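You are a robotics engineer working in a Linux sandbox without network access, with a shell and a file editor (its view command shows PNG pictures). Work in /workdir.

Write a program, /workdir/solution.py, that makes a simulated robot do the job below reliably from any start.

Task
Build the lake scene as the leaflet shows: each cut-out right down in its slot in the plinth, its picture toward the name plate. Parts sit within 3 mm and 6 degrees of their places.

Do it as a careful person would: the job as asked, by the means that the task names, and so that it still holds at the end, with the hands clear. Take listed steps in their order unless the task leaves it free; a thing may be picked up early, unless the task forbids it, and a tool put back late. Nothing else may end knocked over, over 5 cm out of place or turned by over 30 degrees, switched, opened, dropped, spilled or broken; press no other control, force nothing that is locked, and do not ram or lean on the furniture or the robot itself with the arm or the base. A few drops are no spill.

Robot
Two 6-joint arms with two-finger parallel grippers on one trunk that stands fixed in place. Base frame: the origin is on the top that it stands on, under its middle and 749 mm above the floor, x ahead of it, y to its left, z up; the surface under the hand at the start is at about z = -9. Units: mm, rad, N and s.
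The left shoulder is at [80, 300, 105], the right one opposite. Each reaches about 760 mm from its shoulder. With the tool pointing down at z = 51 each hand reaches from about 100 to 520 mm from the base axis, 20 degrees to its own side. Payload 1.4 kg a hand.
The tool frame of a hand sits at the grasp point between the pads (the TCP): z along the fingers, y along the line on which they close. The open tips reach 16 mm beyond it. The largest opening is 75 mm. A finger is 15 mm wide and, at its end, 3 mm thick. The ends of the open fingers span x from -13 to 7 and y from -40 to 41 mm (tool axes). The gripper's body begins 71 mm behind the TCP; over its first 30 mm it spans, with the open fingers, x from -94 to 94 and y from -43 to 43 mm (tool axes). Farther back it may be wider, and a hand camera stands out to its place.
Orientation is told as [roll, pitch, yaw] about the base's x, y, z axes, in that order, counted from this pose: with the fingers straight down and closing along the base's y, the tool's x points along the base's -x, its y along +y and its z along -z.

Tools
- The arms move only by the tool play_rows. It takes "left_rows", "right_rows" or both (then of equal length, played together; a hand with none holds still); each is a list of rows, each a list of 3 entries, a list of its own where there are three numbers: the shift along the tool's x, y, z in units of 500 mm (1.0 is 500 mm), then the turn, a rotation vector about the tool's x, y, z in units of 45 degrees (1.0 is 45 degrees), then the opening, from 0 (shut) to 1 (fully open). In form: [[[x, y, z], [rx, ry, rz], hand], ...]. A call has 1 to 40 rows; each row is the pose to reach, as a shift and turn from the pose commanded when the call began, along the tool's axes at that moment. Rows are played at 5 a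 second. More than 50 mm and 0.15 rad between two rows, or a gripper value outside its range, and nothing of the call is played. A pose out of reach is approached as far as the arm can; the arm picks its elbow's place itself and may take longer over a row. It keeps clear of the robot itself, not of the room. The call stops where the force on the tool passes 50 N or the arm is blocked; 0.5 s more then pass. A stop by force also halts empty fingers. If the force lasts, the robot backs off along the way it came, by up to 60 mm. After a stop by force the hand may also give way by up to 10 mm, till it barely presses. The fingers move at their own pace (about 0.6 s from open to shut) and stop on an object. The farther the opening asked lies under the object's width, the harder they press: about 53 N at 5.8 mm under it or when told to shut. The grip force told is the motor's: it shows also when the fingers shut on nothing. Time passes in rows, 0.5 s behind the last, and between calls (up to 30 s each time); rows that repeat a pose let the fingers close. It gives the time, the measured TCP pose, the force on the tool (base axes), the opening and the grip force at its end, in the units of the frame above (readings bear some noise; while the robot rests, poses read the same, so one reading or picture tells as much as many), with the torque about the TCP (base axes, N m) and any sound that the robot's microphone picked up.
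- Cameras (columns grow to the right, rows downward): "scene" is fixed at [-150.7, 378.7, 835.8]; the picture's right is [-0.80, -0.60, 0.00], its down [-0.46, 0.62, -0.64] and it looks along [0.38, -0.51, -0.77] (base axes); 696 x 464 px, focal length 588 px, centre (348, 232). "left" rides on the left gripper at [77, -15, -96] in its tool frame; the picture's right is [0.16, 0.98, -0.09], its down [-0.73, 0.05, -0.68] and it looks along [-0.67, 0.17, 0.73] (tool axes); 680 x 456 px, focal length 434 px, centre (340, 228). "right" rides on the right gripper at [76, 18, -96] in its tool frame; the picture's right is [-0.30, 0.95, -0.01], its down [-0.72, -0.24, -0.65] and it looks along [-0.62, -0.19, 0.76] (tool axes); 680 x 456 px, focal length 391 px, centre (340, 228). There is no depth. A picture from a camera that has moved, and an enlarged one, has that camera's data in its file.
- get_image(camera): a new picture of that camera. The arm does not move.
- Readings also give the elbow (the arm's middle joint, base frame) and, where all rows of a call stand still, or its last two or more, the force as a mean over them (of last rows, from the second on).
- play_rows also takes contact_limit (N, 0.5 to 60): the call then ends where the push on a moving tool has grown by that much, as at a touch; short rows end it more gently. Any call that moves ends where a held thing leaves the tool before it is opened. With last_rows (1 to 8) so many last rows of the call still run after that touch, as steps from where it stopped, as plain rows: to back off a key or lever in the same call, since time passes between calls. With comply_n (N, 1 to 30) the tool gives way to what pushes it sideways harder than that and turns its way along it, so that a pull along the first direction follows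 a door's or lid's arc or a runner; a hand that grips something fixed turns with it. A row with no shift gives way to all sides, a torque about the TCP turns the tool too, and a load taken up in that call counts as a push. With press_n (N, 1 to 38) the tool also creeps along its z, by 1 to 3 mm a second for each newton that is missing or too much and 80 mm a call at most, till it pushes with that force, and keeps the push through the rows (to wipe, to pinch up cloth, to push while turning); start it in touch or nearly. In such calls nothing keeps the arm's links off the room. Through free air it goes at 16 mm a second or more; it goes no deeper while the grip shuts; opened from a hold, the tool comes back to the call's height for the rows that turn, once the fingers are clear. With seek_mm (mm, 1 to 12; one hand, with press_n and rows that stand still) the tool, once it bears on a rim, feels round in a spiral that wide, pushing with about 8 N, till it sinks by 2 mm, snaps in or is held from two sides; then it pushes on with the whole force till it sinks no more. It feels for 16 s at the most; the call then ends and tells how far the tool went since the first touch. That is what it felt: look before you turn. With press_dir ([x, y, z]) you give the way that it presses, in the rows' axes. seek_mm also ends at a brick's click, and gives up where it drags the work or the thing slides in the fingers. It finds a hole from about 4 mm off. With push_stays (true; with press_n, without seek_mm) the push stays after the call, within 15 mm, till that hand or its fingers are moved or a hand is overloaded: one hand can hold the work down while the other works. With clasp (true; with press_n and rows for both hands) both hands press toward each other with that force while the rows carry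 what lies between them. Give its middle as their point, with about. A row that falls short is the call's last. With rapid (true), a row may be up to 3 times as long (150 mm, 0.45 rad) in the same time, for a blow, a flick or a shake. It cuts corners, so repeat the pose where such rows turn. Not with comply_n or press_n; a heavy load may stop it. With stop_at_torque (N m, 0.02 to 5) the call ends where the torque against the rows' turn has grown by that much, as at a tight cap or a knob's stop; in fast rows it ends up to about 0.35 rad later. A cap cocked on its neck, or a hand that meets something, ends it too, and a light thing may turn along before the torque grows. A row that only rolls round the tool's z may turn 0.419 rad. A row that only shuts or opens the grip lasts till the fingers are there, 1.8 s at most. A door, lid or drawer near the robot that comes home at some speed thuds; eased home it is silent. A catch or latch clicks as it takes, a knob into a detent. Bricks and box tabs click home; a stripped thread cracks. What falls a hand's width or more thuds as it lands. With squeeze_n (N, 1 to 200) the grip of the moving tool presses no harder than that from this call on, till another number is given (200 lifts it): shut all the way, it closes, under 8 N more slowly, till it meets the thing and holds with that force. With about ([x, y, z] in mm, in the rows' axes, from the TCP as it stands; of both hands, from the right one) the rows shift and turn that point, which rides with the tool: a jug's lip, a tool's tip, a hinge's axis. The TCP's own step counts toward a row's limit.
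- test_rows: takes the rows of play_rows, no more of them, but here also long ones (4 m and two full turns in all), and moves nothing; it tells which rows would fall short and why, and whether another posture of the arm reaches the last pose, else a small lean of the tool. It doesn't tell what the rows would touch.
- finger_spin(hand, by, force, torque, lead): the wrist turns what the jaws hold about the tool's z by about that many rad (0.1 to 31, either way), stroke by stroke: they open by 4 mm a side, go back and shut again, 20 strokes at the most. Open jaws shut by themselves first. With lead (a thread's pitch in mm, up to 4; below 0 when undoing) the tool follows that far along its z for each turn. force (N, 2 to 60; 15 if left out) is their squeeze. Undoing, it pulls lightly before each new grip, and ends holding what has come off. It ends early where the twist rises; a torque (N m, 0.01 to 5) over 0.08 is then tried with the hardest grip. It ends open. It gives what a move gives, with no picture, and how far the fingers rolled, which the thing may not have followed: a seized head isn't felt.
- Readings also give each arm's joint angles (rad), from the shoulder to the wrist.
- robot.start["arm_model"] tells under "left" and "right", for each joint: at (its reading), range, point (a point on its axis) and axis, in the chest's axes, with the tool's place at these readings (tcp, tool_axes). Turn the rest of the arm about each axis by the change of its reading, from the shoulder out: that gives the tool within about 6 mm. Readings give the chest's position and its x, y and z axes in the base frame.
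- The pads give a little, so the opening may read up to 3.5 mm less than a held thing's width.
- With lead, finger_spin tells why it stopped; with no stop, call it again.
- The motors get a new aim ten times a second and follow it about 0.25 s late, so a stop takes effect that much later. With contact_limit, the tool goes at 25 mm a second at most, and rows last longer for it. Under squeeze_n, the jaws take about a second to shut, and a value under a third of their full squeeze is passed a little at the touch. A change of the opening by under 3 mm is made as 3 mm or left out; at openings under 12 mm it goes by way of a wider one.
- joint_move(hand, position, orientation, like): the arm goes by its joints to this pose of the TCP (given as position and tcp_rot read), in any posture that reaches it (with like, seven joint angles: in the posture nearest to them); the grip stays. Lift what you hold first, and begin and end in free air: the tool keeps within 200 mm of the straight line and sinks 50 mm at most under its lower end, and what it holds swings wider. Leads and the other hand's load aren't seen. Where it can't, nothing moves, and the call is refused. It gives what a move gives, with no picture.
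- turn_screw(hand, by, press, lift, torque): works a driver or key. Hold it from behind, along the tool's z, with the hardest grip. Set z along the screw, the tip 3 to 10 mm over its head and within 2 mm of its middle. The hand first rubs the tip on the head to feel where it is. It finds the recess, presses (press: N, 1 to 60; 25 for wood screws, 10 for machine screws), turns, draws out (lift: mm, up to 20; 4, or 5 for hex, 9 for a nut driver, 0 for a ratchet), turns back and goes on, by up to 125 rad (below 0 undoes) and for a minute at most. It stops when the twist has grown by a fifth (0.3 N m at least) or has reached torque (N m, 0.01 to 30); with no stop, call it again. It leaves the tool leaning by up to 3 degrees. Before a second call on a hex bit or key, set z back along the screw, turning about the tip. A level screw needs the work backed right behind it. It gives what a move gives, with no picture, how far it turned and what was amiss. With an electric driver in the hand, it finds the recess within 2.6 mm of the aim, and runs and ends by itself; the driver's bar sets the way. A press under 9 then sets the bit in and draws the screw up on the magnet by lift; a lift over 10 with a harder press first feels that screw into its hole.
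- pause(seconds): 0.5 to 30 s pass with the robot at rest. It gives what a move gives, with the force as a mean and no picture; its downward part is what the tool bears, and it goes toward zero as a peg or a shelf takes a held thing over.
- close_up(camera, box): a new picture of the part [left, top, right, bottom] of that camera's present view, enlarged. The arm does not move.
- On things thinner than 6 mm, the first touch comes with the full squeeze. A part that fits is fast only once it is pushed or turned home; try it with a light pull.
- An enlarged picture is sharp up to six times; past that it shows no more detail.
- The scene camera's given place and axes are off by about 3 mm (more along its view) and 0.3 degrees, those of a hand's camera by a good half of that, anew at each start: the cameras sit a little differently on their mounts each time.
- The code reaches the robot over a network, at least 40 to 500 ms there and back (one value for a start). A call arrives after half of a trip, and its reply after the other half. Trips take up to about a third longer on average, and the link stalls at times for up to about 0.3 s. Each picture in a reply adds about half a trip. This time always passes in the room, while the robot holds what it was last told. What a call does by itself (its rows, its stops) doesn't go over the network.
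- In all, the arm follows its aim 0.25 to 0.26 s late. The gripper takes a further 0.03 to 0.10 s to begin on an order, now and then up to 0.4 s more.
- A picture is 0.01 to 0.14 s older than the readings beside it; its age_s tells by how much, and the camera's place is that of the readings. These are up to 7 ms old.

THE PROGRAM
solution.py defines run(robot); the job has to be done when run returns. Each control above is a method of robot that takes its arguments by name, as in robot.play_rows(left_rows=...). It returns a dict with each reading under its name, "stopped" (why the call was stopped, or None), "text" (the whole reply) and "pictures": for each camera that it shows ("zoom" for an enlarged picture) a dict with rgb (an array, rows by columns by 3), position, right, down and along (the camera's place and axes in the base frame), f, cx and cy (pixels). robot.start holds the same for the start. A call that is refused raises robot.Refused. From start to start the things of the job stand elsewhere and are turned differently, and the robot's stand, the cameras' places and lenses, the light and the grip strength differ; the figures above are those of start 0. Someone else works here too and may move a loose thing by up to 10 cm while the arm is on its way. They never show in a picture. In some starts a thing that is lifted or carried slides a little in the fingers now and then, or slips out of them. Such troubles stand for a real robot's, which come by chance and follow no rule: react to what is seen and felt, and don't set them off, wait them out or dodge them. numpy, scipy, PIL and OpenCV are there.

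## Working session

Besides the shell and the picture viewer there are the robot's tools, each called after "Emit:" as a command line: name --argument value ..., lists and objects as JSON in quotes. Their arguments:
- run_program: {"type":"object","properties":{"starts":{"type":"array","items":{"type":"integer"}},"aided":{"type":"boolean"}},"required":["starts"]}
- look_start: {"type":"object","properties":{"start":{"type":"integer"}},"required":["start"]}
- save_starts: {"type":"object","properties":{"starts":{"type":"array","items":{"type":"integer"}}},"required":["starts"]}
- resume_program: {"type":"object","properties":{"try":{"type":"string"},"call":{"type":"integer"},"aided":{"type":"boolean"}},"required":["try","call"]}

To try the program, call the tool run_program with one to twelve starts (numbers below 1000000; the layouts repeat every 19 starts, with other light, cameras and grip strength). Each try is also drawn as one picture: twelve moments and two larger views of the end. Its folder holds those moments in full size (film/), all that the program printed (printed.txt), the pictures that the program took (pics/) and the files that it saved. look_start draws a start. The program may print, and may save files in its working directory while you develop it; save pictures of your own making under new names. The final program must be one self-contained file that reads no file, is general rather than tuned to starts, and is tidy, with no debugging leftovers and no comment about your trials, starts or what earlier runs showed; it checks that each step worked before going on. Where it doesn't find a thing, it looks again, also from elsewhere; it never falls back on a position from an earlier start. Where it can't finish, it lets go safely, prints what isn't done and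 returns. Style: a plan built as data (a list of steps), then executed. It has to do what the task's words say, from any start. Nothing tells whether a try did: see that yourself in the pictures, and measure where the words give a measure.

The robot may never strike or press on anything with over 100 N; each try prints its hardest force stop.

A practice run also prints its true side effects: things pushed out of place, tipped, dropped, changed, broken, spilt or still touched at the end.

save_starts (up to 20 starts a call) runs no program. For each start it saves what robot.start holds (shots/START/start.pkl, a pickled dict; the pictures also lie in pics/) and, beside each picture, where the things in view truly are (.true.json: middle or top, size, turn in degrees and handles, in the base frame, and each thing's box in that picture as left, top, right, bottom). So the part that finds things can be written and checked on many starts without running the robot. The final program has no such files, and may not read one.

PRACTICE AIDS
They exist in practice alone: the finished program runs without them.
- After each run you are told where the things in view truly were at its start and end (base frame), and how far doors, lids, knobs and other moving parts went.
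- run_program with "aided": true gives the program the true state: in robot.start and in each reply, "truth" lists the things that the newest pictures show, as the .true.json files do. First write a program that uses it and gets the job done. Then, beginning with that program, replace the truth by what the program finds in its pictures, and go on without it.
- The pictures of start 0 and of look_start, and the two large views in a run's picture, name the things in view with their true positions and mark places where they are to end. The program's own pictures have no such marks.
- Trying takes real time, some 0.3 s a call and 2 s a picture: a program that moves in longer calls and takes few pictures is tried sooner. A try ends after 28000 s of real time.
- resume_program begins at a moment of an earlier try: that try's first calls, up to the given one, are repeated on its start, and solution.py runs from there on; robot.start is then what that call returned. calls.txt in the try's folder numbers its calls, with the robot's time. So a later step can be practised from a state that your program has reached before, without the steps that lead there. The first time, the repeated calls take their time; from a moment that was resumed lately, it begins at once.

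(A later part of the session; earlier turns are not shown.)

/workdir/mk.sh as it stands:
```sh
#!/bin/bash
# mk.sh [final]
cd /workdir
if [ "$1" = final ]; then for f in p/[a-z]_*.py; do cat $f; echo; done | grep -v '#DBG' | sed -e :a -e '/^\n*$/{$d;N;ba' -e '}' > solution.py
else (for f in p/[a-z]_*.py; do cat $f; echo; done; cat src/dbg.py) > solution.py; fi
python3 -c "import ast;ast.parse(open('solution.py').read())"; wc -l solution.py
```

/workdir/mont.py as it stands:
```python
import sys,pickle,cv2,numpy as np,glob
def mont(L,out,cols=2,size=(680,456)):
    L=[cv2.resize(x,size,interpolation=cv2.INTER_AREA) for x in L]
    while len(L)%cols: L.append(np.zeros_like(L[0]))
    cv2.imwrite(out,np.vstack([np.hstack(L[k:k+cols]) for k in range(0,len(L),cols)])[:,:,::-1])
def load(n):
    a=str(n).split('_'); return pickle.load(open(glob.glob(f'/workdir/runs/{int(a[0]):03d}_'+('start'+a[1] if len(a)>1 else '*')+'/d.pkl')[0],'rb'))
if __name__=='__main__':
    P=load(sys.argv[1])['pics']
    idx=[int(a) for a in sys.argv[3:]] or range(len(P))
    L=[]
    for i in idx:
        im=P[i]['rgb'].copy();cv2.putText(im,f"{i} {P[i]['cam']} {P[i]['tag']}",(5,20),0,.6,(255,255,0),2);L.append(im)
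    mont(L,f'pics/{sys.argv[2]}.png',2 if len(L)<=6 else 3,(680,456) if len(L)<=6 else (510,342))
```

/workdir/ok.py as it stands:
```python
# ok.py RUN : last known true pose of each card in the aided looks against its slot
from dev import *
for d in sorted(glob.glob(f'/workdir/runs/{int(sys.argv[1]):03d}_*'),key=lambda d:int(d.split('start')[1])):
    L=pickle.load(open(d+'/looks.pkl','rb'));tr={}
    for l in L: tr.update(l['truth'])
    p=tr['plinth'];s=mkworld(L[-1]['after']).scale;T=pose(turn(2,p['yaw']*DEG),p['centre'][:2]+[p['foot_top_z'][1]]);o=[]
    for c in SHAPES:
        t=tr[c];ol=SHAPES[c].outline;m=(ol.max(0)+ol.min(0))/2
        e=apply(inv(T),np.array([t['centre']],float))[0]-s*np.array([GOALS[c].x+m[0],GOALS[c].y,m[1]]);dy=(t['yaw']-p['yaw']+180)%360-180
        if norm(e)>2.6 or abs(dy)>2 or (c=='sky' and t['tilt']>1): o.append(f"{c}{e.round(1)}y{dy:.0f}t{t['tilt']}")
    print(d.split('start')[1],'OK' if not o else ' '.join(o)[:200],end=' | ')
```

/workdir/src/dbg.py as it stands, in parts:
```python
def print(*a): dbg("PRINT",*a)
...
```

Emit:
run_program --starts '[97,98,99,100,101,102,103,104,105,106,107,108]' --aided true

```text
start 97: the program ran to its end; ended at 693 s after 428 calls; force stops 0; side effects: none; picture: runs/025_start97/film.png
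truly, at the start (base frame, mm): slotted plinth middle [328.0, -79.0, 15.0], turned 89.0 degrees; sky cut-out middle [413.0, -300.0, 69.0], turned -86.0 degrees; mountain cut-out middle [364.0, -303.0, 54.0], turned 94.0 degrees; hill cut-out middle [379.0, 166.0, 37.0], turned 94.0 degrees; maple cut-out middle [337.0, 116.0, 58.0], turned -86.0 degrees; lake cut-out middle [284.0, 160.0, 24.0], turned 94.0 degrees; boat cut-out middle [265.0, -265.0, 42.0], turned 94.0 degrees; swan cut-out middle [233.0, 202.0, 31.0], turned -86.0 degrees; reed cut-out middle [319.0, -356.0, 32.0], turned 94.0 degrees; tent cut-out middle [240.0, 112.0, 27.0], turned 94.0 degrees; lake scene work board middle [324.0, -72.0, 4.0], turned -86.0 degrees; lake scene leaflet middle [596.0, -91.0, 124.0], turned -77.0 degrees; mat cleaner bottle middle [631.0, 259.0, 62.0], turned -17.0 degrees
truly, at the end (base frame, mm): slotted plinth middle [328.0, -79.0, 15.0], turned 89.0 degrees; sky cut-out middle [266.0, -78.0, 81.0], turned 89.0 degrees; mountain cut-out middle [287.0, -79.0, 65.0], turned 89.0 degrees; hill cut-out middle [308.0, -79.0, 49.0], turned 89.0 degrees; maple cut-out middle [327.0, -137.0, 70.0], turned 89.0 degrees; pine cut-out middle [329.0, -16.0, 65.0], turned 89.0 degrees; lake cut-out middle [349.0, -80.0, 35.0], turned 89.0 degrees; boat cut-out middle [370.0, -99.0, 54.0], turned 89.0 degrees; swan cut-out middle [371.0, -53.0, 44.0], turned 89.0 degrees; reed cut-out middle [390.0, -142.0, 44.0], turned 89.0 degrees; tent cut-out middle [392.0, -21.0, 39.0], turned 89.0 degrees; label feeder middle [212.0, -771.0, 30.0], turned -86.0 degrees

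start 98: the program ran to its end; ended at 603 s after 420 calls; force stops 0; side effects: none; picture: runs/025_start98/film.png
truly, at the start (base frame, mm): slotted plinth middle [307.0, -112.0, 16.0], turned -91.0 degrees; sky cut-out middle [403.0, -324.0, 68.0], turned -83.0 degrees; mountain cut-out middle [348.0, 118.0, 53.0], turned -83.0 degrees; hill cut-out middle [356.0, -329.0, 37.0], turned -83.0 degrees; maple cut-out middle [309.0, 68.0, 57.0], turned -83.0 degrees; pine cut-out middle [297.0, 160.0, 53.0], turned 97.0 degrees; lake cut-out middle [257.0, 107.0, 24.0], turned 97.0 degrees; boat cut-out middle [260.0, -298.0, 42.0], turned 97.0 degrees; swan cut-out middle [207.0, 145.0, 32.0], turned -83.0 degrees; reed cut-out middle [316.0, -382.0, 32.0], turned 97.0 degrees; tent cut-out middle [217.0, 59.0, 27.0], turned 97.0 degrees; lake scene work board middle [306.0, -111.0, 6.0], turned -83.0 degrees; lake scene leaflet middle [557.0, -45.0, 125.0], turned -93.0 degrees
truly, at the end (base frame, mm): slotted plinth middle [307.0, -112.0, 16.0], turned -91.0 degrees; sky cut-out middle [367.0, -113.0, 79.0], turned -92.0 degrees; mountain cut-out middle [349.0, -112.0, 64.0], turned -91.0 degrees; hill cut-out middle [327.0, -113.0, 48.0], turned -91.0 degrees; maple cut-out middle [308.0, -57.0, 68.0], turned -92.0 degrees; pine cut-out middle [305.0, -172.0, 64.0], turned -91.0 degrees; lake cut-out middle [287.0, -112.0, 36.0], turned -91.0 degrees; boat cut-out middle [268.0, -92.0, 53.0], turned -91.0 degrees; swan cut-out middle [267.0, -137.0, 43.0], turned -91.0 degrees; reed cut-out middle [249.0, -52.0, 43.0], turned -92.0 degrees; tent cut-out middle [246.0, -167.0, 39.0], turned -91.0 degrees; label middle [183.0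, -821.0, 70.0], turned -83.0 degrees; label feeder middle [231.0, -815.0, 32.0], turned -83.0 degrees

start 99: the program ran to its end; ended at 565 s after 385 calls; force stops 0; side effects: none; picture: runs/025_start99/film.png
truly, at the start (base frame, mm): slotted plinth middle [240.0, -26.0, 20.0], turned -50.0 degrees; sky cut-out middle [336.0, -291.0, 75.0], turned -97.0 degrees; mountain cut-out middle [287.0, -285.0, 59.0], turned 83.0 degrees; hill cut-out middle [390.0, 175.0, 42.0], turned 83.0 degrees; maple cut-out middle [338.0, 133.0, 63.0], turned -97.0 degrees; pine cut-out middle [348.0, 230.0, 58.0], turned 84.0 degrees; lake cut-out middle [294.0, 186.0, 28.0], turned 83.0 degrees; boat cut-out middle [197.0, -230.0, 47.0], turned 83.0 degrees; swan cut-out middle [252.0, 238.0, 36.0], turned -97.0 degrees; reed cut-out middle [234.0, -329.0, 37.0], turned 83.0 degrees; tent cut-out middle [242.0, 147.0, 32.0], turned 83.0 degrees; brush pot middle [564.0, 357.0, 45.0], turned -95.0 degrees; lake scene work board middle [291.0, -50.0, 9.0], turned -97.0 degrees; lake scene leaflet middle [558.0, 2.0, 136.0], turned -103.0 degrees
truly, at the end (base frame, mm): slotted plinth middle [239.0, -25.0, 20.0], turned -50.0 degrees; sky cut-out middle [287.0, 16.0, 87.0], turned -50.0 degrees; mountain cut-out middle [271.0, 2.0, 71.0], turned -50.0 degrees; hill cut-out middle [256.0, -11.0, 53.0], turned -50.0 degrees; maple cut-out middle [201.0, 19.0, 75.0], turned -50.0 degrees; pine cut-out middle [283.0, -72.0, 71.0], turned -50.0 degrees; lake cut-out middle [223.0, -38.0, 40.0], turned -50.0 degrees; boat cut-out middle [194.0, -36.0, 59.0], turned -49.0 degrees; swan cut-out middle [225.0, -72.0, 49.0], turned -49.0 degrees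; reed cut-out middle [151.0, -18.0, 49.0], turned -50.0 degrees; tent cut-out middle [230.0, -111.0, 44.0], turned -49.0 degrees

start 100: the program ran to its end; ended at 621 s after 367 calls; force stops 0; side effects: none; picture: runs/025_start100/film.png
truly, at the start (base frame, mm): slotted plinth middle [271.0, -109.0, 17.0], turned 171.0 degrees; sky cut-out middle [368.0, -327.0, 72.0], turned -95.0 degrees; mountain cut-out middle [410.0, 140.0, 56.0], turned -95.0 degrees; hill cut-out middle [319.0, -323.0, 39.0], turned -95.0 degrees; maple cut-out middle [359.0, 96.0, 60.0], turned -95.0 degrees; pine cut-out middle [366.0, 193.0, 55.0], turned 85.0 degrees; lake cut-out middle [314.0, 149.0, 26.0], turned 85.0 degrees; boat cut-out middle [228.0, -269.0, 44.0], turned 85.0 degrees; swan cut-out middle [271.0, 199.0, 34.0], turned -95.0 degrees; reed cut-out middle [266.0, -368.0, 34.0], turned 85.0 degrees; lake scene work board middle [316.0, -87.0, 6.0], turned -95.0 degrees; lake scene leaflet middle [586.0, -81.0, 136.0], turned -100.0 degrees
truly, at the end (base frame, mm): slotted plinth middle [270.0, -109.0, 17.0], turned 171.0 degrees; sky cut-out middle [260.0, -171.0, 84.0], turned 171.0 degrees; mountain cut-out middle [264.0, -150.0, 68.0], turned 171.0 degrees; hill cut-out middle [267.0, -130.0, 51.0], turned 171.0 degrees; maple cut-out middle [328.0, -118.0, 72.0], turned 171.0 degrees; pine cut-out middle [208.0, -99.0, 68.0], turned 171.0 degrees; lake cut-out middle [274.0, -88.0, 38.0], turned 171.0 degrees; boat cut-out middle [297.0, -71.0, 56.0], turned 171.0 degrees; swan cut-out middle [250.0, -63.0, 46.0], turned 171.0 degrees; reed cut-out middle [341.0, -57.0, 46.0], turned 171.0 degrees; tent cut-out middle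 [222.0, -37.0, 41.0], turned 171.0 degrees; label middle [47.0, -755.0, 70.0], turned -95.0 degrees; label feeder middle [95.0, -760.0, 32.0], turned -95.0 degrees

start 101: the program ran to its end; ended at 607 s after 424 calls; force stops 0; side effects: none; picture: runs/025_start101/film.png
truly, at the start (base frame, mm): slotted plinth middle [323.0, 46.0, 21.0], turned -104.0 degrees; sky cut-out middle [367.0, -184.0, 73.0], turned -96.0 degrees; mountain cut-out middle [320.0, -178.0, 58.0], turned 84.0 degrees; hill cut-out middle [415.0, 261.0, 42.0], turned 84.0 degrees; maple cut-out middle [366.0, 221.0, 62.0], turned -96.0 degrees; pine cut-out middle [375.0, 314.0, 58.0], turned 84.0 degrees; lake cut-out middle [324.0, 271.0, 29.0], turned 84.0 degrees; boat cut-out middle [234.0, -126.0, 47.0], turned 84.0 degrees; swan cut-out middle [283.0, 320.0, 37.0], turned -96.0 degrees; reed cut-out middle [269.0, -221.0, 37.0], turned 84.0 degrees; tent cut-out middle [274.0, 234.0, 32.0], turned 84.0 degrees; lake scene leaflet middle [597.0, 114.0, 137.0], turned -100.0 degrees; lake scene work board middle [322.0, 46.0, 11.0], turned -96.0 degrees; gold mist bottle middle [153.0, 500.0, 69.0], turned 153.0 degrees
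truly, at the end (base frame, mm): slotted plinth middle [324.0, 45.0, 21.0], turned -103.0 degrees; sky cut-out middle [382.0, 32.0, 85.0], turned -103.0 degrees; mountain cut-out middle [363.0, 37.0, 69.0], turned -103.0 degrees; hill cut-out middle [343.0, 40.0, 53.0], turned -103.0 degrees; maple cut-out middle [336.0, 99.0, 74.0], turned -103.0 degrees; pine cut-out middle [310.0, -14.0, 69.0], turned -103.0 degrees; lake cut-out middle [304.0, 50.0, 41.0], turned -103.0 degrees; boat cut-out middle [290.0, 73.0, 58.0], turned -103.0 degrees; swan cut-out middle [279.0, 30.0, 49.0], turned -103.0 degrees; reed cut-out middle [279.0, 116.0, 48.0], turned -103.0 degrees; tent cut-out middle [252.0, 4.0, 44.0], turned -104.0 degrees; gold mist bottle middle [153.0, 500.0, 69.0], turned 153.0 degrees; mat cleaner bottle middle [277.0, 525.0, 69.0], turned 154.0 degrees

start 102: the program ran to its end; ended at 604 s after 363 calls; force stops 0; side effects: none; picture: runs/025_start102/film.png
truly, at the start (base frame, mm): slotted plinth middle [293.0, -176.0, 14.0], turned 174.0 degrees; sky cut-out middle [337.0, -376.0, 68.0], turned -95.0 degrees; mountain cut-out middle [374.0, 82.0, 52.0], turned -95.0 degrees; hill cut-out middle [288.0, -372.0, 35.0], turned -95.0 degrees; maple cut-out middle [325.0, 39.0, 56.0], turned -95.0 degrees; pine cut-out middle [332.0, 135.0, 52.0], turned 85.0 degrees; lake cut-out middle [281.0, 90.0, 23.0], turned 85.0 degrees; boat cut-out middle [198.0, -320.0, 40.0], turned 85.0 degrees; swan cut-out middle [238.0, 139.0, 30.0], turned -95.0 degrees; reed cut-out middle [237.0, -417.0, 31.0], turned 85.0 degrees; tent cut-out middle [230.0, 50.0, 26.0], turned 85.0 degrees; lake scene work board middle [284.0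, -141.0, 4.0], turned -95.0 degrees; lake scene leaflet middle [566.0, -114.0, 125.0], turned -91.0 degrees
truly, at the end (base frame, mm): slotted plinth middle [293.0, -176.0, 14.0], turned 174.0 degrees; sky cut-out middle [286.0, -237.0, 80.0], turned 174.0 degrees; mountain cut-out middle [289.0, -216.0, 64.0], turned 174.0 degrees; hill cut-out middle [290.0, -196.0, 47.0], turned 174.0 degrees; maple cut-out middle [350.0, -182.0, 68.0], turned 173.0 degrees; pine cut-out middle [230.0, -169.0, 64.0], turned 174.0 degrees; lake cut-out middle [295.0, -156.0, 34.0], turned 174.0 degrees; swan cut-out middle [271.0, -132.0, 42.0], turned 174.0 degrees; label middle [18.0, -810.0, 67.0], turned -95.0 degrees; label feeder middle [66.0, -815.0, 29.0], turned -95.0 degrees

start 103: the program ran to its end; ended at 771 s after 461 calls; force stops 0; side effects: none; picture: runs/025_start103/film.png
truly, at the start (base frame, mm): slotted plinth middle [313.0, -136.0, 13.0], turned -96.0 degrees; sky cut-out middle [377.0, -376.0, 67.0], turned -93.0 degrees; mountain cut-out middle [396.0, 82.0, 51.0], turned 87.0 degrees; hill cut-out middle [329.0, -374.0, 35.0], turned 87.0 degrees; maple cut-out middle [349.0, 37.0, 55.0], turned -93.0 degrees; pine cut-out middle [352.0, 133.0, 51.0], turned 87.0 degrees; lake cut-out middle [303.0, 86.0, 22.0], turned 87.0 degrees; boat cut-out middle [237.0, -325.0, 39.0], turned 87.0 degrees; swan cut-out middle [258.0, 133.0, 29.0], turned -93.0 degrees; reed cut-out middle [280.0, -420.0, 30.0], turned 87.0 degrees; tent cut-out middle [254.0, 44.0, 25.0], turned 87.0 degrees; brush pot middle [503.0, -386.0, 39.0], turned 95.0 degrees; mat cleaner bottle middle [593.0, 306.0, 61.0], turned -84.0 degrees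; lake scene work board middle [316.0, -144.0, 3.0], turned -93.0 degrees; lake scene leaflet middle [585.0, -47.0, 130.0], turned -91.0 degrees
truly, at the end (base frame, mm): slotted plinth middle [313.0, -136.0, 13.0], turned -96.0 degrees; sky cut-out middle [375.0, -143.0, 78.0], turned -96.0 degrees; mountain cut-out middle [354.0, -140.0, 63.0], turned -96.0 degrees; hill cut-out middle [334.0, -139.0, 46.0], turned -96.0 degrees; maple cut-out middle [320.0, -81.0, 67.0], turned -96.0 degrees; pine cut-out middle [307.0, -198.0, 63.0], turned -96.0 degrees; lake cut-out middle [293.0, -134.0, 33.0], turned -96.0 degrees; boat cut-out middle [275.0, -113.0, 51.0], turned -96.0 degrees; swan cut-out middle [270.0, -158.0, 41.0], turned -96.0 degrees; reed cut-out middle [259.0, -70.0, 41.0], turned -96.0 degrees; tent cut-out middle [246.0, -188.0, 37.0], turned -96.0 degrees; label middle [77.0, -823.0, 67.0], turned -93.0 degrees; brush pot middle [503.0, -386.0, 39.0], turned 95.0 degrees; label feeder middle [125.0, -826.0, 29.0], turned -93.0 degrees

start 104: the program ran to its end; ended at 569 s after 368 calls; force stops 0; side effects: none; picture: runs/025_start104/film.png
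truly, at the start (base frame, mm): slotted plinth middle [310.0, 8.0, 16.0], turned -88.0 degrees; sky cut-out middle [392.0, -245.0, 70.0], turned -90.0 degrees; mountain cut-out middle [343.0, -246.0, 54.0], turned 90.0 degrees; hill cut-out middle [388.0, 217.0, 37.0], turned 90.0 degrees; maple cut-out middle [343.0, 169.0, 58.0], turned -90.0 degrees; pine cut-out middle [341.0, 265.0, 54.0], turned 90.0 degrees; lake cut-out middle [294.0, 216.0, 24.0], turned 90.0 degrees; swan cut-out middle [246.0, 261.0, 32.0], turned -90.0 degrees; reed cut-out middle [296.0, -295.0, 32.0], turned 90.0 degrees; tent cut-out middle [247.0, 172.0, 28.0], turned 90.0 degrees; lake scene work board middle [318.0, -15.0, 5.0], turned -90.0 degrees; lake scene leaflet middle [585.0, -10.0, 117.0], turned -97.0 degrees; label feeder middle [163.0, -705.0, 31.0], turned -90.0 degrees
truly, at the end (base frame, mm): slotted plinth middle [310.0, 8.0, 16.0], turned -88.0 degrees; sky cut-out middle [372.0, 10.0, 82.0], turned -88.0 degrees; mountain cut-out middle [351.0, 9.0, 66.0], turned -88.0 degrees; hill cut-out middle [331.0, 9.0, 49.0], turned -88.0 degrees; maple cut-out middle [308.0, 65.0, 70.0], turned -88.0 degrees; pine cut-out middle [315.0, -55.0, 66.0], turned -88.0 degrees; lake cut-out middle [289.0, 7.0, 36.0], turned -88.0 degrees; boat cut-out middle [268.0, 26.0, 54.0], turned -88.0 degrees; reed cut-out middle [246.0, 67.0, 44.0], turned -88.0 degrees; label middle [115.0, -706.0, 69.0], turned -90.0 degrees; label feeder middle [163.0, -705.0, 31.0], turned -90.0 degrees

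start 105: the program ran to its end; ended at 523 s after 362 calls; force stops 0; side effects: none; picture: runs/025_start105/film.png
truly, at the start (base frame, mm): slotted plinth middle [276.0, -69.0, 22.0], turned 150.0 degrees; sky cut-out middle [391.0, -288.0, 76.0], turned -90.0 degrees; mountain cut-out middle [341.0, -288.0, 60.0], turned 90.0 degrees; hill cut-out middle [391.0, 180.0, 43.0], turned 90.0 degrees; maple cut-out middle [345.0, 133.0, 65.0], turned -90.0 degrees; pine cut-out middle [343.0, 230.0, 60.0], turned 90.0 degrees; lake cut-out middle [295.0, 181.0, 30.0], turned 90.0 degrees; boat cut-out middle [246.0, -243.0, 48.0], turned 90.0 degrees; swan cut-out middle [248.0, 227.0, 38.0], turned -90.0 degrees; reed cut-out middle [293.0, -338.0, 38.0], turned 90.0 degrees; tent cut-out middle [247.0, 136.0, 33.0], turned 90.0 degrees; brush pot middle [325.0, 400.0, 47.0], turned 68.0 degrees; lake scene work board middle [318.0, -54.0, 11.0], turned -90.0 degrees; lake scene leaflet middle [569.0, -58.0, 135.0], turned -88.0 degrees; glue bottle middle [651.0, -417.0, 87.0], turned -140.0 degrees
truly, at the end (base frame, mm): slotted plinth middle [276.0, -69.0, 22.0], turned 150.0 degrees; sky cut-out middle [244.0, -123.0, 88.0], turned 150.0 degrees; mountain cut-out middle [255.0, -105.0, 72.0], turned 150.0 degrees; hill cut-out middle [265.0, -86.0, 55.0], turned 150.0 degrees; maple cut-out middle [326.0, -97.0, 77.0], turned 150.0 degrees; pine cut-out middle [220.0, -38.0, 72.0], turned 150.0 degrees; lake cut-out middle [286.0, -50.0, 42.0], turned 150.0 degrees; boat cut-out middle [314.0, -42.0, 60.0], turned 151.0 degrees; swan cut-out middle [273.0, -19.0, 50.0], turned 150.0 degrees; reed cut-out middle [360.0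, -45.0, 50.0], turned 150.0 degrees; tent cut-out middle [255.0, 16.0, 45.0], turned 150.0 degrees; gold mist bottle middle [184.0, -485.0, 69.0], turned 45.0 degrees; brush pot middle [325.0, 400.0, 47.0], turned 68.0 degrees; label middle [109.0, -743.0, 75.0], turned -90.0 degrees; label feeder middle [157.0, -743.0, 37.0], turned -90.0 degrees

start 106: the program ran to its end; ended at 660 s after 426 calls; force stops 0; side effects: none; picture: runs/025_start106/film.png
truly, at the start (base frame, mm): slotted plinth middle [287.0, -22.0, 13.0], turned -81.0 degrees; sky cut-out middle [388.0, -284.0, 68.0], turned -88.0 degrees; mountain cut-out middle [342.0, -286.0, 52.0], turned 92.0 degrees; hill cut-out middle [376.0, 182.0, 35.0], turned 92.0 degrees; maple cut-out middle [332.0, 133.0, 57.0], turned -88.0 degrees; pine cut-out middle [327.0, 230.0, 52.0], turned 92.0 degrees; lake cut-out middle [281.0, 179.0, 22.0], turned 92.0 degrees; boat cut-out middle [246.0, -244.0, 40.0], turned 92.0 degrees; swan cut-out middle [232.0, 224.0, 30.0], turned -88.0 degrees; reed cut-out middle [296.0, -337.0, 30.0], turned 92.0 degrees; tent cut-out middle [235.0, 133.0, 25.0], turned 92.0 degrees; lake scene work board middle [312.0, -53.0, 3.0], turned -88.0 degrees; gold mist bottle middle [175.0, -477.0, 61.0], turned -74.0 degrees; lake scene leaflet middle [559.0, 27.0, 116.0], turned -83.0 degrees
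truly, at the end (base frame, mm): slotted plinth middle [288.0, -22.0, 13.0], turned -81.0 degrees; sky cut-out middle [350.0, -12.0, 80.0], turned -81.0 degrees; mountain cut-out middle [329.0, -16.0, 64.0], turned -81.0 degrees; hill cut-out middle [308.0, -20.0, 47.0], turned -81.0 degrees; maple cut-out middle [279.0, 34.0, 68.0], turned -80.0 degrees; pine cut-out middle [301.0, -85.0, 64.0], turned -81.0 degrees; lake cut-out middle [267.0, -25.0, 34.0], turned -81.0 degrees; boat cut-out middle [244.0, -9.0, 52.0], turned -80.0 degrees; swan cut-out middle [252.0, -56.0, 42.0], turned -81.0 degrees; reed cut-out middle [216.0, 28.0, 42.0], turned -80.0 degrees; gold mist bottle middle [175.0, -477.0, 61.0], turned -74.0 degrees

start 107: the program ran to its end; ended at 583 s after 358 calls; force stops 0; side effects: none; picture: runs/025_start107/film.png
truly, at the start (base frame, mm): slotted plinth middle [276.0, 27.0, 12.0], turned 149.0 degrees; sky cut-out middle [389.0, -202.0, 65.0], turned -89.0 degrees; mountain cut-out middle [379.0, 243.0, 49.0], turned -89.0 degrees; hill cut-out middle [342.0, -203.0, 33.0], turned -89.0 degrees; maple cut-out middle [336.0, 197.0, 54.0], turned -89.0 degrees; pine cut-out middle [332.0, 290.0, 49.0], turned 91.0 degrees; lake cut-out middle [288.0, 241.0, 21.0], turned 91.0 degrees; boat cut-out middle [250.0, -162.0, 38.0], turned 91.0 degrees; swan cut-out middle [241.0, 284.0, 28.0], turned -89.0 degrees; reed cut-out middle [297.0, -251.0, 29.0], turned 91.0 degrees; tent cut-out middle [243.0, 198.0, 24.0], turned 91.0 degrees; glue bottle middle [411.0, 475.0, 79.0], turned -22.0 degrees; lake scene leaflet middle [579.0, 70.0, 133.0], turned -83.0 degrees; lake scene work board middle [315.0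, 19.0, 2.0], turned -89.0 degrees; gold mist bottle middle [630.0, -262.0, 61.0], turned -134.0 degrees
truly, at the end (base frame, mm): slotted plinth middle [276.0, 27.0, 12.0], turned 149.0 degrees; sky cut-out middle [244.0, -24.0, 76.0], turned 149.0 degrees; mountain cut-out middle [256.0, -5.0, 61.0], turned 149.0 degrees; hill cut-out middle [265.0, 10.0, 45.0], turned 149.0 degrees; maple cut-out middle [323.0, -2.0, 65.0], turned 149.0 degrees; pine cut-out middle [224.0, 59.0, 61.0], turned 149.0 degrees; label middle [121.0, -675.0, 67.0], turned -89.0 degrees; label feeder middle [169.0, -674.0, 29.0], turned -89.0 degrees; glue bottle middle [411.0, 475.0, 79.0], turned -22.0 degrees

start 108: the program ran to its end; ended at 653 s after 431 calls; force stops 0; side effects: none; picture: runs/025_start108/film.png
truly, at the start (base frame, mm): slotted plinth middle [268.0, -57.0, 18.0], turned -104.0 degrees; sky cut-out middle [339.0, -310.0, 69.0], turned -96.0 degrees; mountain cut-out middle [380.0, 128.0, 54.0], turned 84.0 degrees; hill cut-out middle [292.0, -306.0, 38.0], turned 84.0 degrees; maple cut-out middle [332.0, 87.0, 58.0], turned -96.0 degrees; pine cut-out middle [340.0, 179.0, 54.0], turned 84.0 degrees; lake cut-out middle [291.0, 137.0, 26.0], turned 84.0 degrees; boat cut-out middle [207.0, -255.0, 43.0], turned 84.0 degrees; swan cut-out middle [250.0, 184.0, 33.0], turned -96.0 degrees; reed cut-out middle [243.0, -348.0, 33.0], turned 84.0 degrees; tent cut-out middle [242.0, 99.0, 29.0], turned 84.0 degrees; lake scene work board middle [292.0, -84.0, 8.0], turned -96.0 degrees; lake scene leaflet middle [573.0, -5.0, 129.0], turned -110.0 degrees
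truly, at the end (base frame, mm): slotted plinth middle [268.0, -58.0, 18.0], turned -104.0 degrees; sky cut-out middle [325.0, -72.0, 80.0], turned -104.0 degrees; mountain cut-out middle [306.0, -67.0, 65.0], turned -104.0 degrees; hill cut-out middle [287.0, -63.0, 49.0], turned -104.0 degrees; maple cut-out middle [281.0, -4.0, 69.0], turned -103.0 degrees; lake cut-out middle [249.0, -53.0, 37.0], turned -103.0 degrees; boat cut-out middle [234.0, -30.0, 54.0], turned -103.0 degrees; reed cut-out middle [224.0, 13.0, 45.0], turned -103.0 degrees
```

```bash
cd /workdir && python3 sm.py 25 200; python3 ok.py 25; ./mk.sh final; awk 'length>120' solution.py
```

```text
97:  skyR mouR hilL mapR mapR pinL lakR boaR swaL swaL reeR tenLx3 ^sky.. DONE cpu47.
98:  skyR mouRx4 hilR mapL pinR pinR lakR lakR boaR swaR reeR tenR ^sky. DONE cpu47.
99:  skyR mouR hilL mapL pinL lakLx2 boaR swaL reeR tenL tenL ^sky.. DONE cpu43.
100:  skyR mouR hilR mapR pinL pinR lakL boaR swaL reeR tenL DONE cpu44.
101:  skyR mouR mouR hilLx2 mapL pinLx2 lakL boaL swaL reeR reeL tenL ^sky..... DONE cpu45.
102:  skyR mouR hilR mapR pinL lakL boaR swaR reeR tenL ^sky.... DONE cpu34.
103:  skyR mouL mouR hilR mapRx2 pinL pinR lakL lakLx4 boaR swaR reeR tenR. ^sky... DONE cpu58.
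104:  skyR mouR hilLx2 mapL pinL lakL boaR swaL reeR tenL ^sky.... DONE cpu37.
105:  skyRx3 mouR hilL mapR pinL lakL boaR swaL reeR tenL DONE cpu31.
106:  skyR mouR hilLx2 mapL pinL lakLx2 boaR swaL reeR tenR tenR ^sky...... ^sky... DONE cpu48.
107:  skyRx2 mouL hilRx6 mapLx2 pinL lakL boaR swaL reeR tenL DONE cpu32.
108:  skyR mouL hilRx2 mapL pinL lakL lakL boaR swaL reeR tenL tenL. ^sky. DONE cpu47.
97 OK | 98 OK | 99 pine[0.5 3.5 0.5]y0t3 | 100 OK | 101 OK | 102 OK | 103 OK | 104 pine[0.4 2.8 0.2]y0t3 | 105 OK | 106 pine[ 0.9  3.  -0.2]y0t3 | 107 OK | 108 OK | 1493 solution.py
```

```bash
cd /workdir && python3 - <<'E'
from dev import *
import re,collections
S=collections.defaultdict(list)
for d in sorted(glob.glob('runs/02[1245]_*')):
    for l in open(d+'/log.txt'):
        m=re.match(r'== seen (\w+) True \[(.*?)\]\s+true\[(.*?)\]t(\d+)',l)
        if m and m[1] in('pine','maple','mountain','sky'):
            e=np.array(m[2].split(),float);t=np.array(m[3].split(),float)
            S[m[1],min(int(m[4]),4)].append((abs(e[3]),t[1]*-np.sign(e[3]),abs(e[0])))
for k in sorted(S):
    a=np.array(S[k]);print(k,len(a),'est lean',a[:,0].mean().round(2),a[:,0].std().round(2),'min/max',a[:,0].min(),a[:,0].max(),'true dy',a[:,1].mean().round(2),a[:,1].std().round(2),'slid',a[:,2].mean().round(2))
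E
for s in 99 104 106; do grep "== seen pine" runs/025_start$s/log.txt; done; grep -o '"name": "pine[^}]*' shots/0/pics/*scene*.true.json | head -1; python3 -c "
import json,glob
for t in json.load(open(glob.glob('/workdir/shots/0/pics/*scene*.true.json')[0]))['things']:
    if 'pine' in t['name']: print(t)"
```

```text
('maple', 0) 80 est lean 0.13 0.11 min/max 0.0 0.4 true dy 0.12 0.49 slid 0.39
('maple', 1) 1 est lean 0.7 0.0 min/max 0.7 0.7 true dy 0.9 0.0 slid 0.2
('maple', 2) 2 est lean 1.7 0.1 min/max 1.6 1.8 true dy 0.8 0.1 slid 0.65
('mountain', 0) 76 est lean 0.2 0.14 min/max 0.0 0.6 true dy 0.07 0.38 slid 0.27
('mountain', 1) 2 est lean 1.3 0.0 min/max 1.3 1.3 true dy 0.75 0.15 slid 0.3
('mountain', 2) 5 est lean 2.4 0.14 min/max 2.2 2.6 true dy 1.8 0.4 slid 0.38
('mountain', 3) 9 est lean 2.94 0.16 min/max 2.7 3.3 true dy 2.08 0.32 slid 0.31
('pine', 0) 81 est lean 0.16 0.15 min/max 0.0 0.9 true dy 0.02 0.51 slid 0.29
('pine', 3) 7 est lean 2.57 0.28 min/max 2.1 3.0 true dy 2.26 0.71 slid 0.29
('sky', 0) 43 est lean 0.16 0.13 min/max 0.0 0.5 true dy -0.01 0.34 slid 0.34
('sky', 1) 7 est lean 1.46 0.18 min/max 1.1 1.6 true dy 1.27 0.31 slid 0.21
('sky', 2) 5 est lean 1.86 0.15 min/max 1.6 2.0 true dy 1.84 0.46 slid 0.26
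('sky', 3) 59 est lean 3.05 0.2 min/max 2.6 3.6 true dy 3.04 0.39 slid 0.3
== seen pine True [ 0.4  0.   0.   0.9 -0.  -0. ]  true[-0.2  0.7  0.6]t0/0
== seen pine True [ 0.7 -0.   0.  -2.1 -0.   0. ]  true[0.1 2.8 0.5]t3/0
== seen pine True [ 0.2  0.   0.  -0.  -0.   0. ]  true[0.  0.5 0.4]t0/0
== seen pine True [ 0.1 -0.   0.  -2.9 -0.   0. ]  true[-0.1  3.1  0.3]t3/0
== seen pine True [ 0.3 -0.   0.   0.2 -0.   0. ]  true[ 0.3 -0.1 -0.1]t0/0
== seen pine True [ 0.2 -0.   0.  -2.5 -0.   0. ]  true[ 0.9  2.  -0.2]t3/0
"name": "pine cut-out", "centre": [260.0, 210.0, 48.0], "size": [37.0, 2.0, 90.0], "yaw": 95.0, "tilt": 1, "foot_top_z": [3.0, 94.0], "box": [182, 364, 201, 396]
{'name': 'pine cut-out', 'centre': [260.0, 210.0, 48.0], 'size': [37.0, 2.0, 90.0], 'yaw': 95.0, 'tilt': 1, 'foot_top_z': [3.0, 94.0], 'box': [182, 364, 201, 396]}
```

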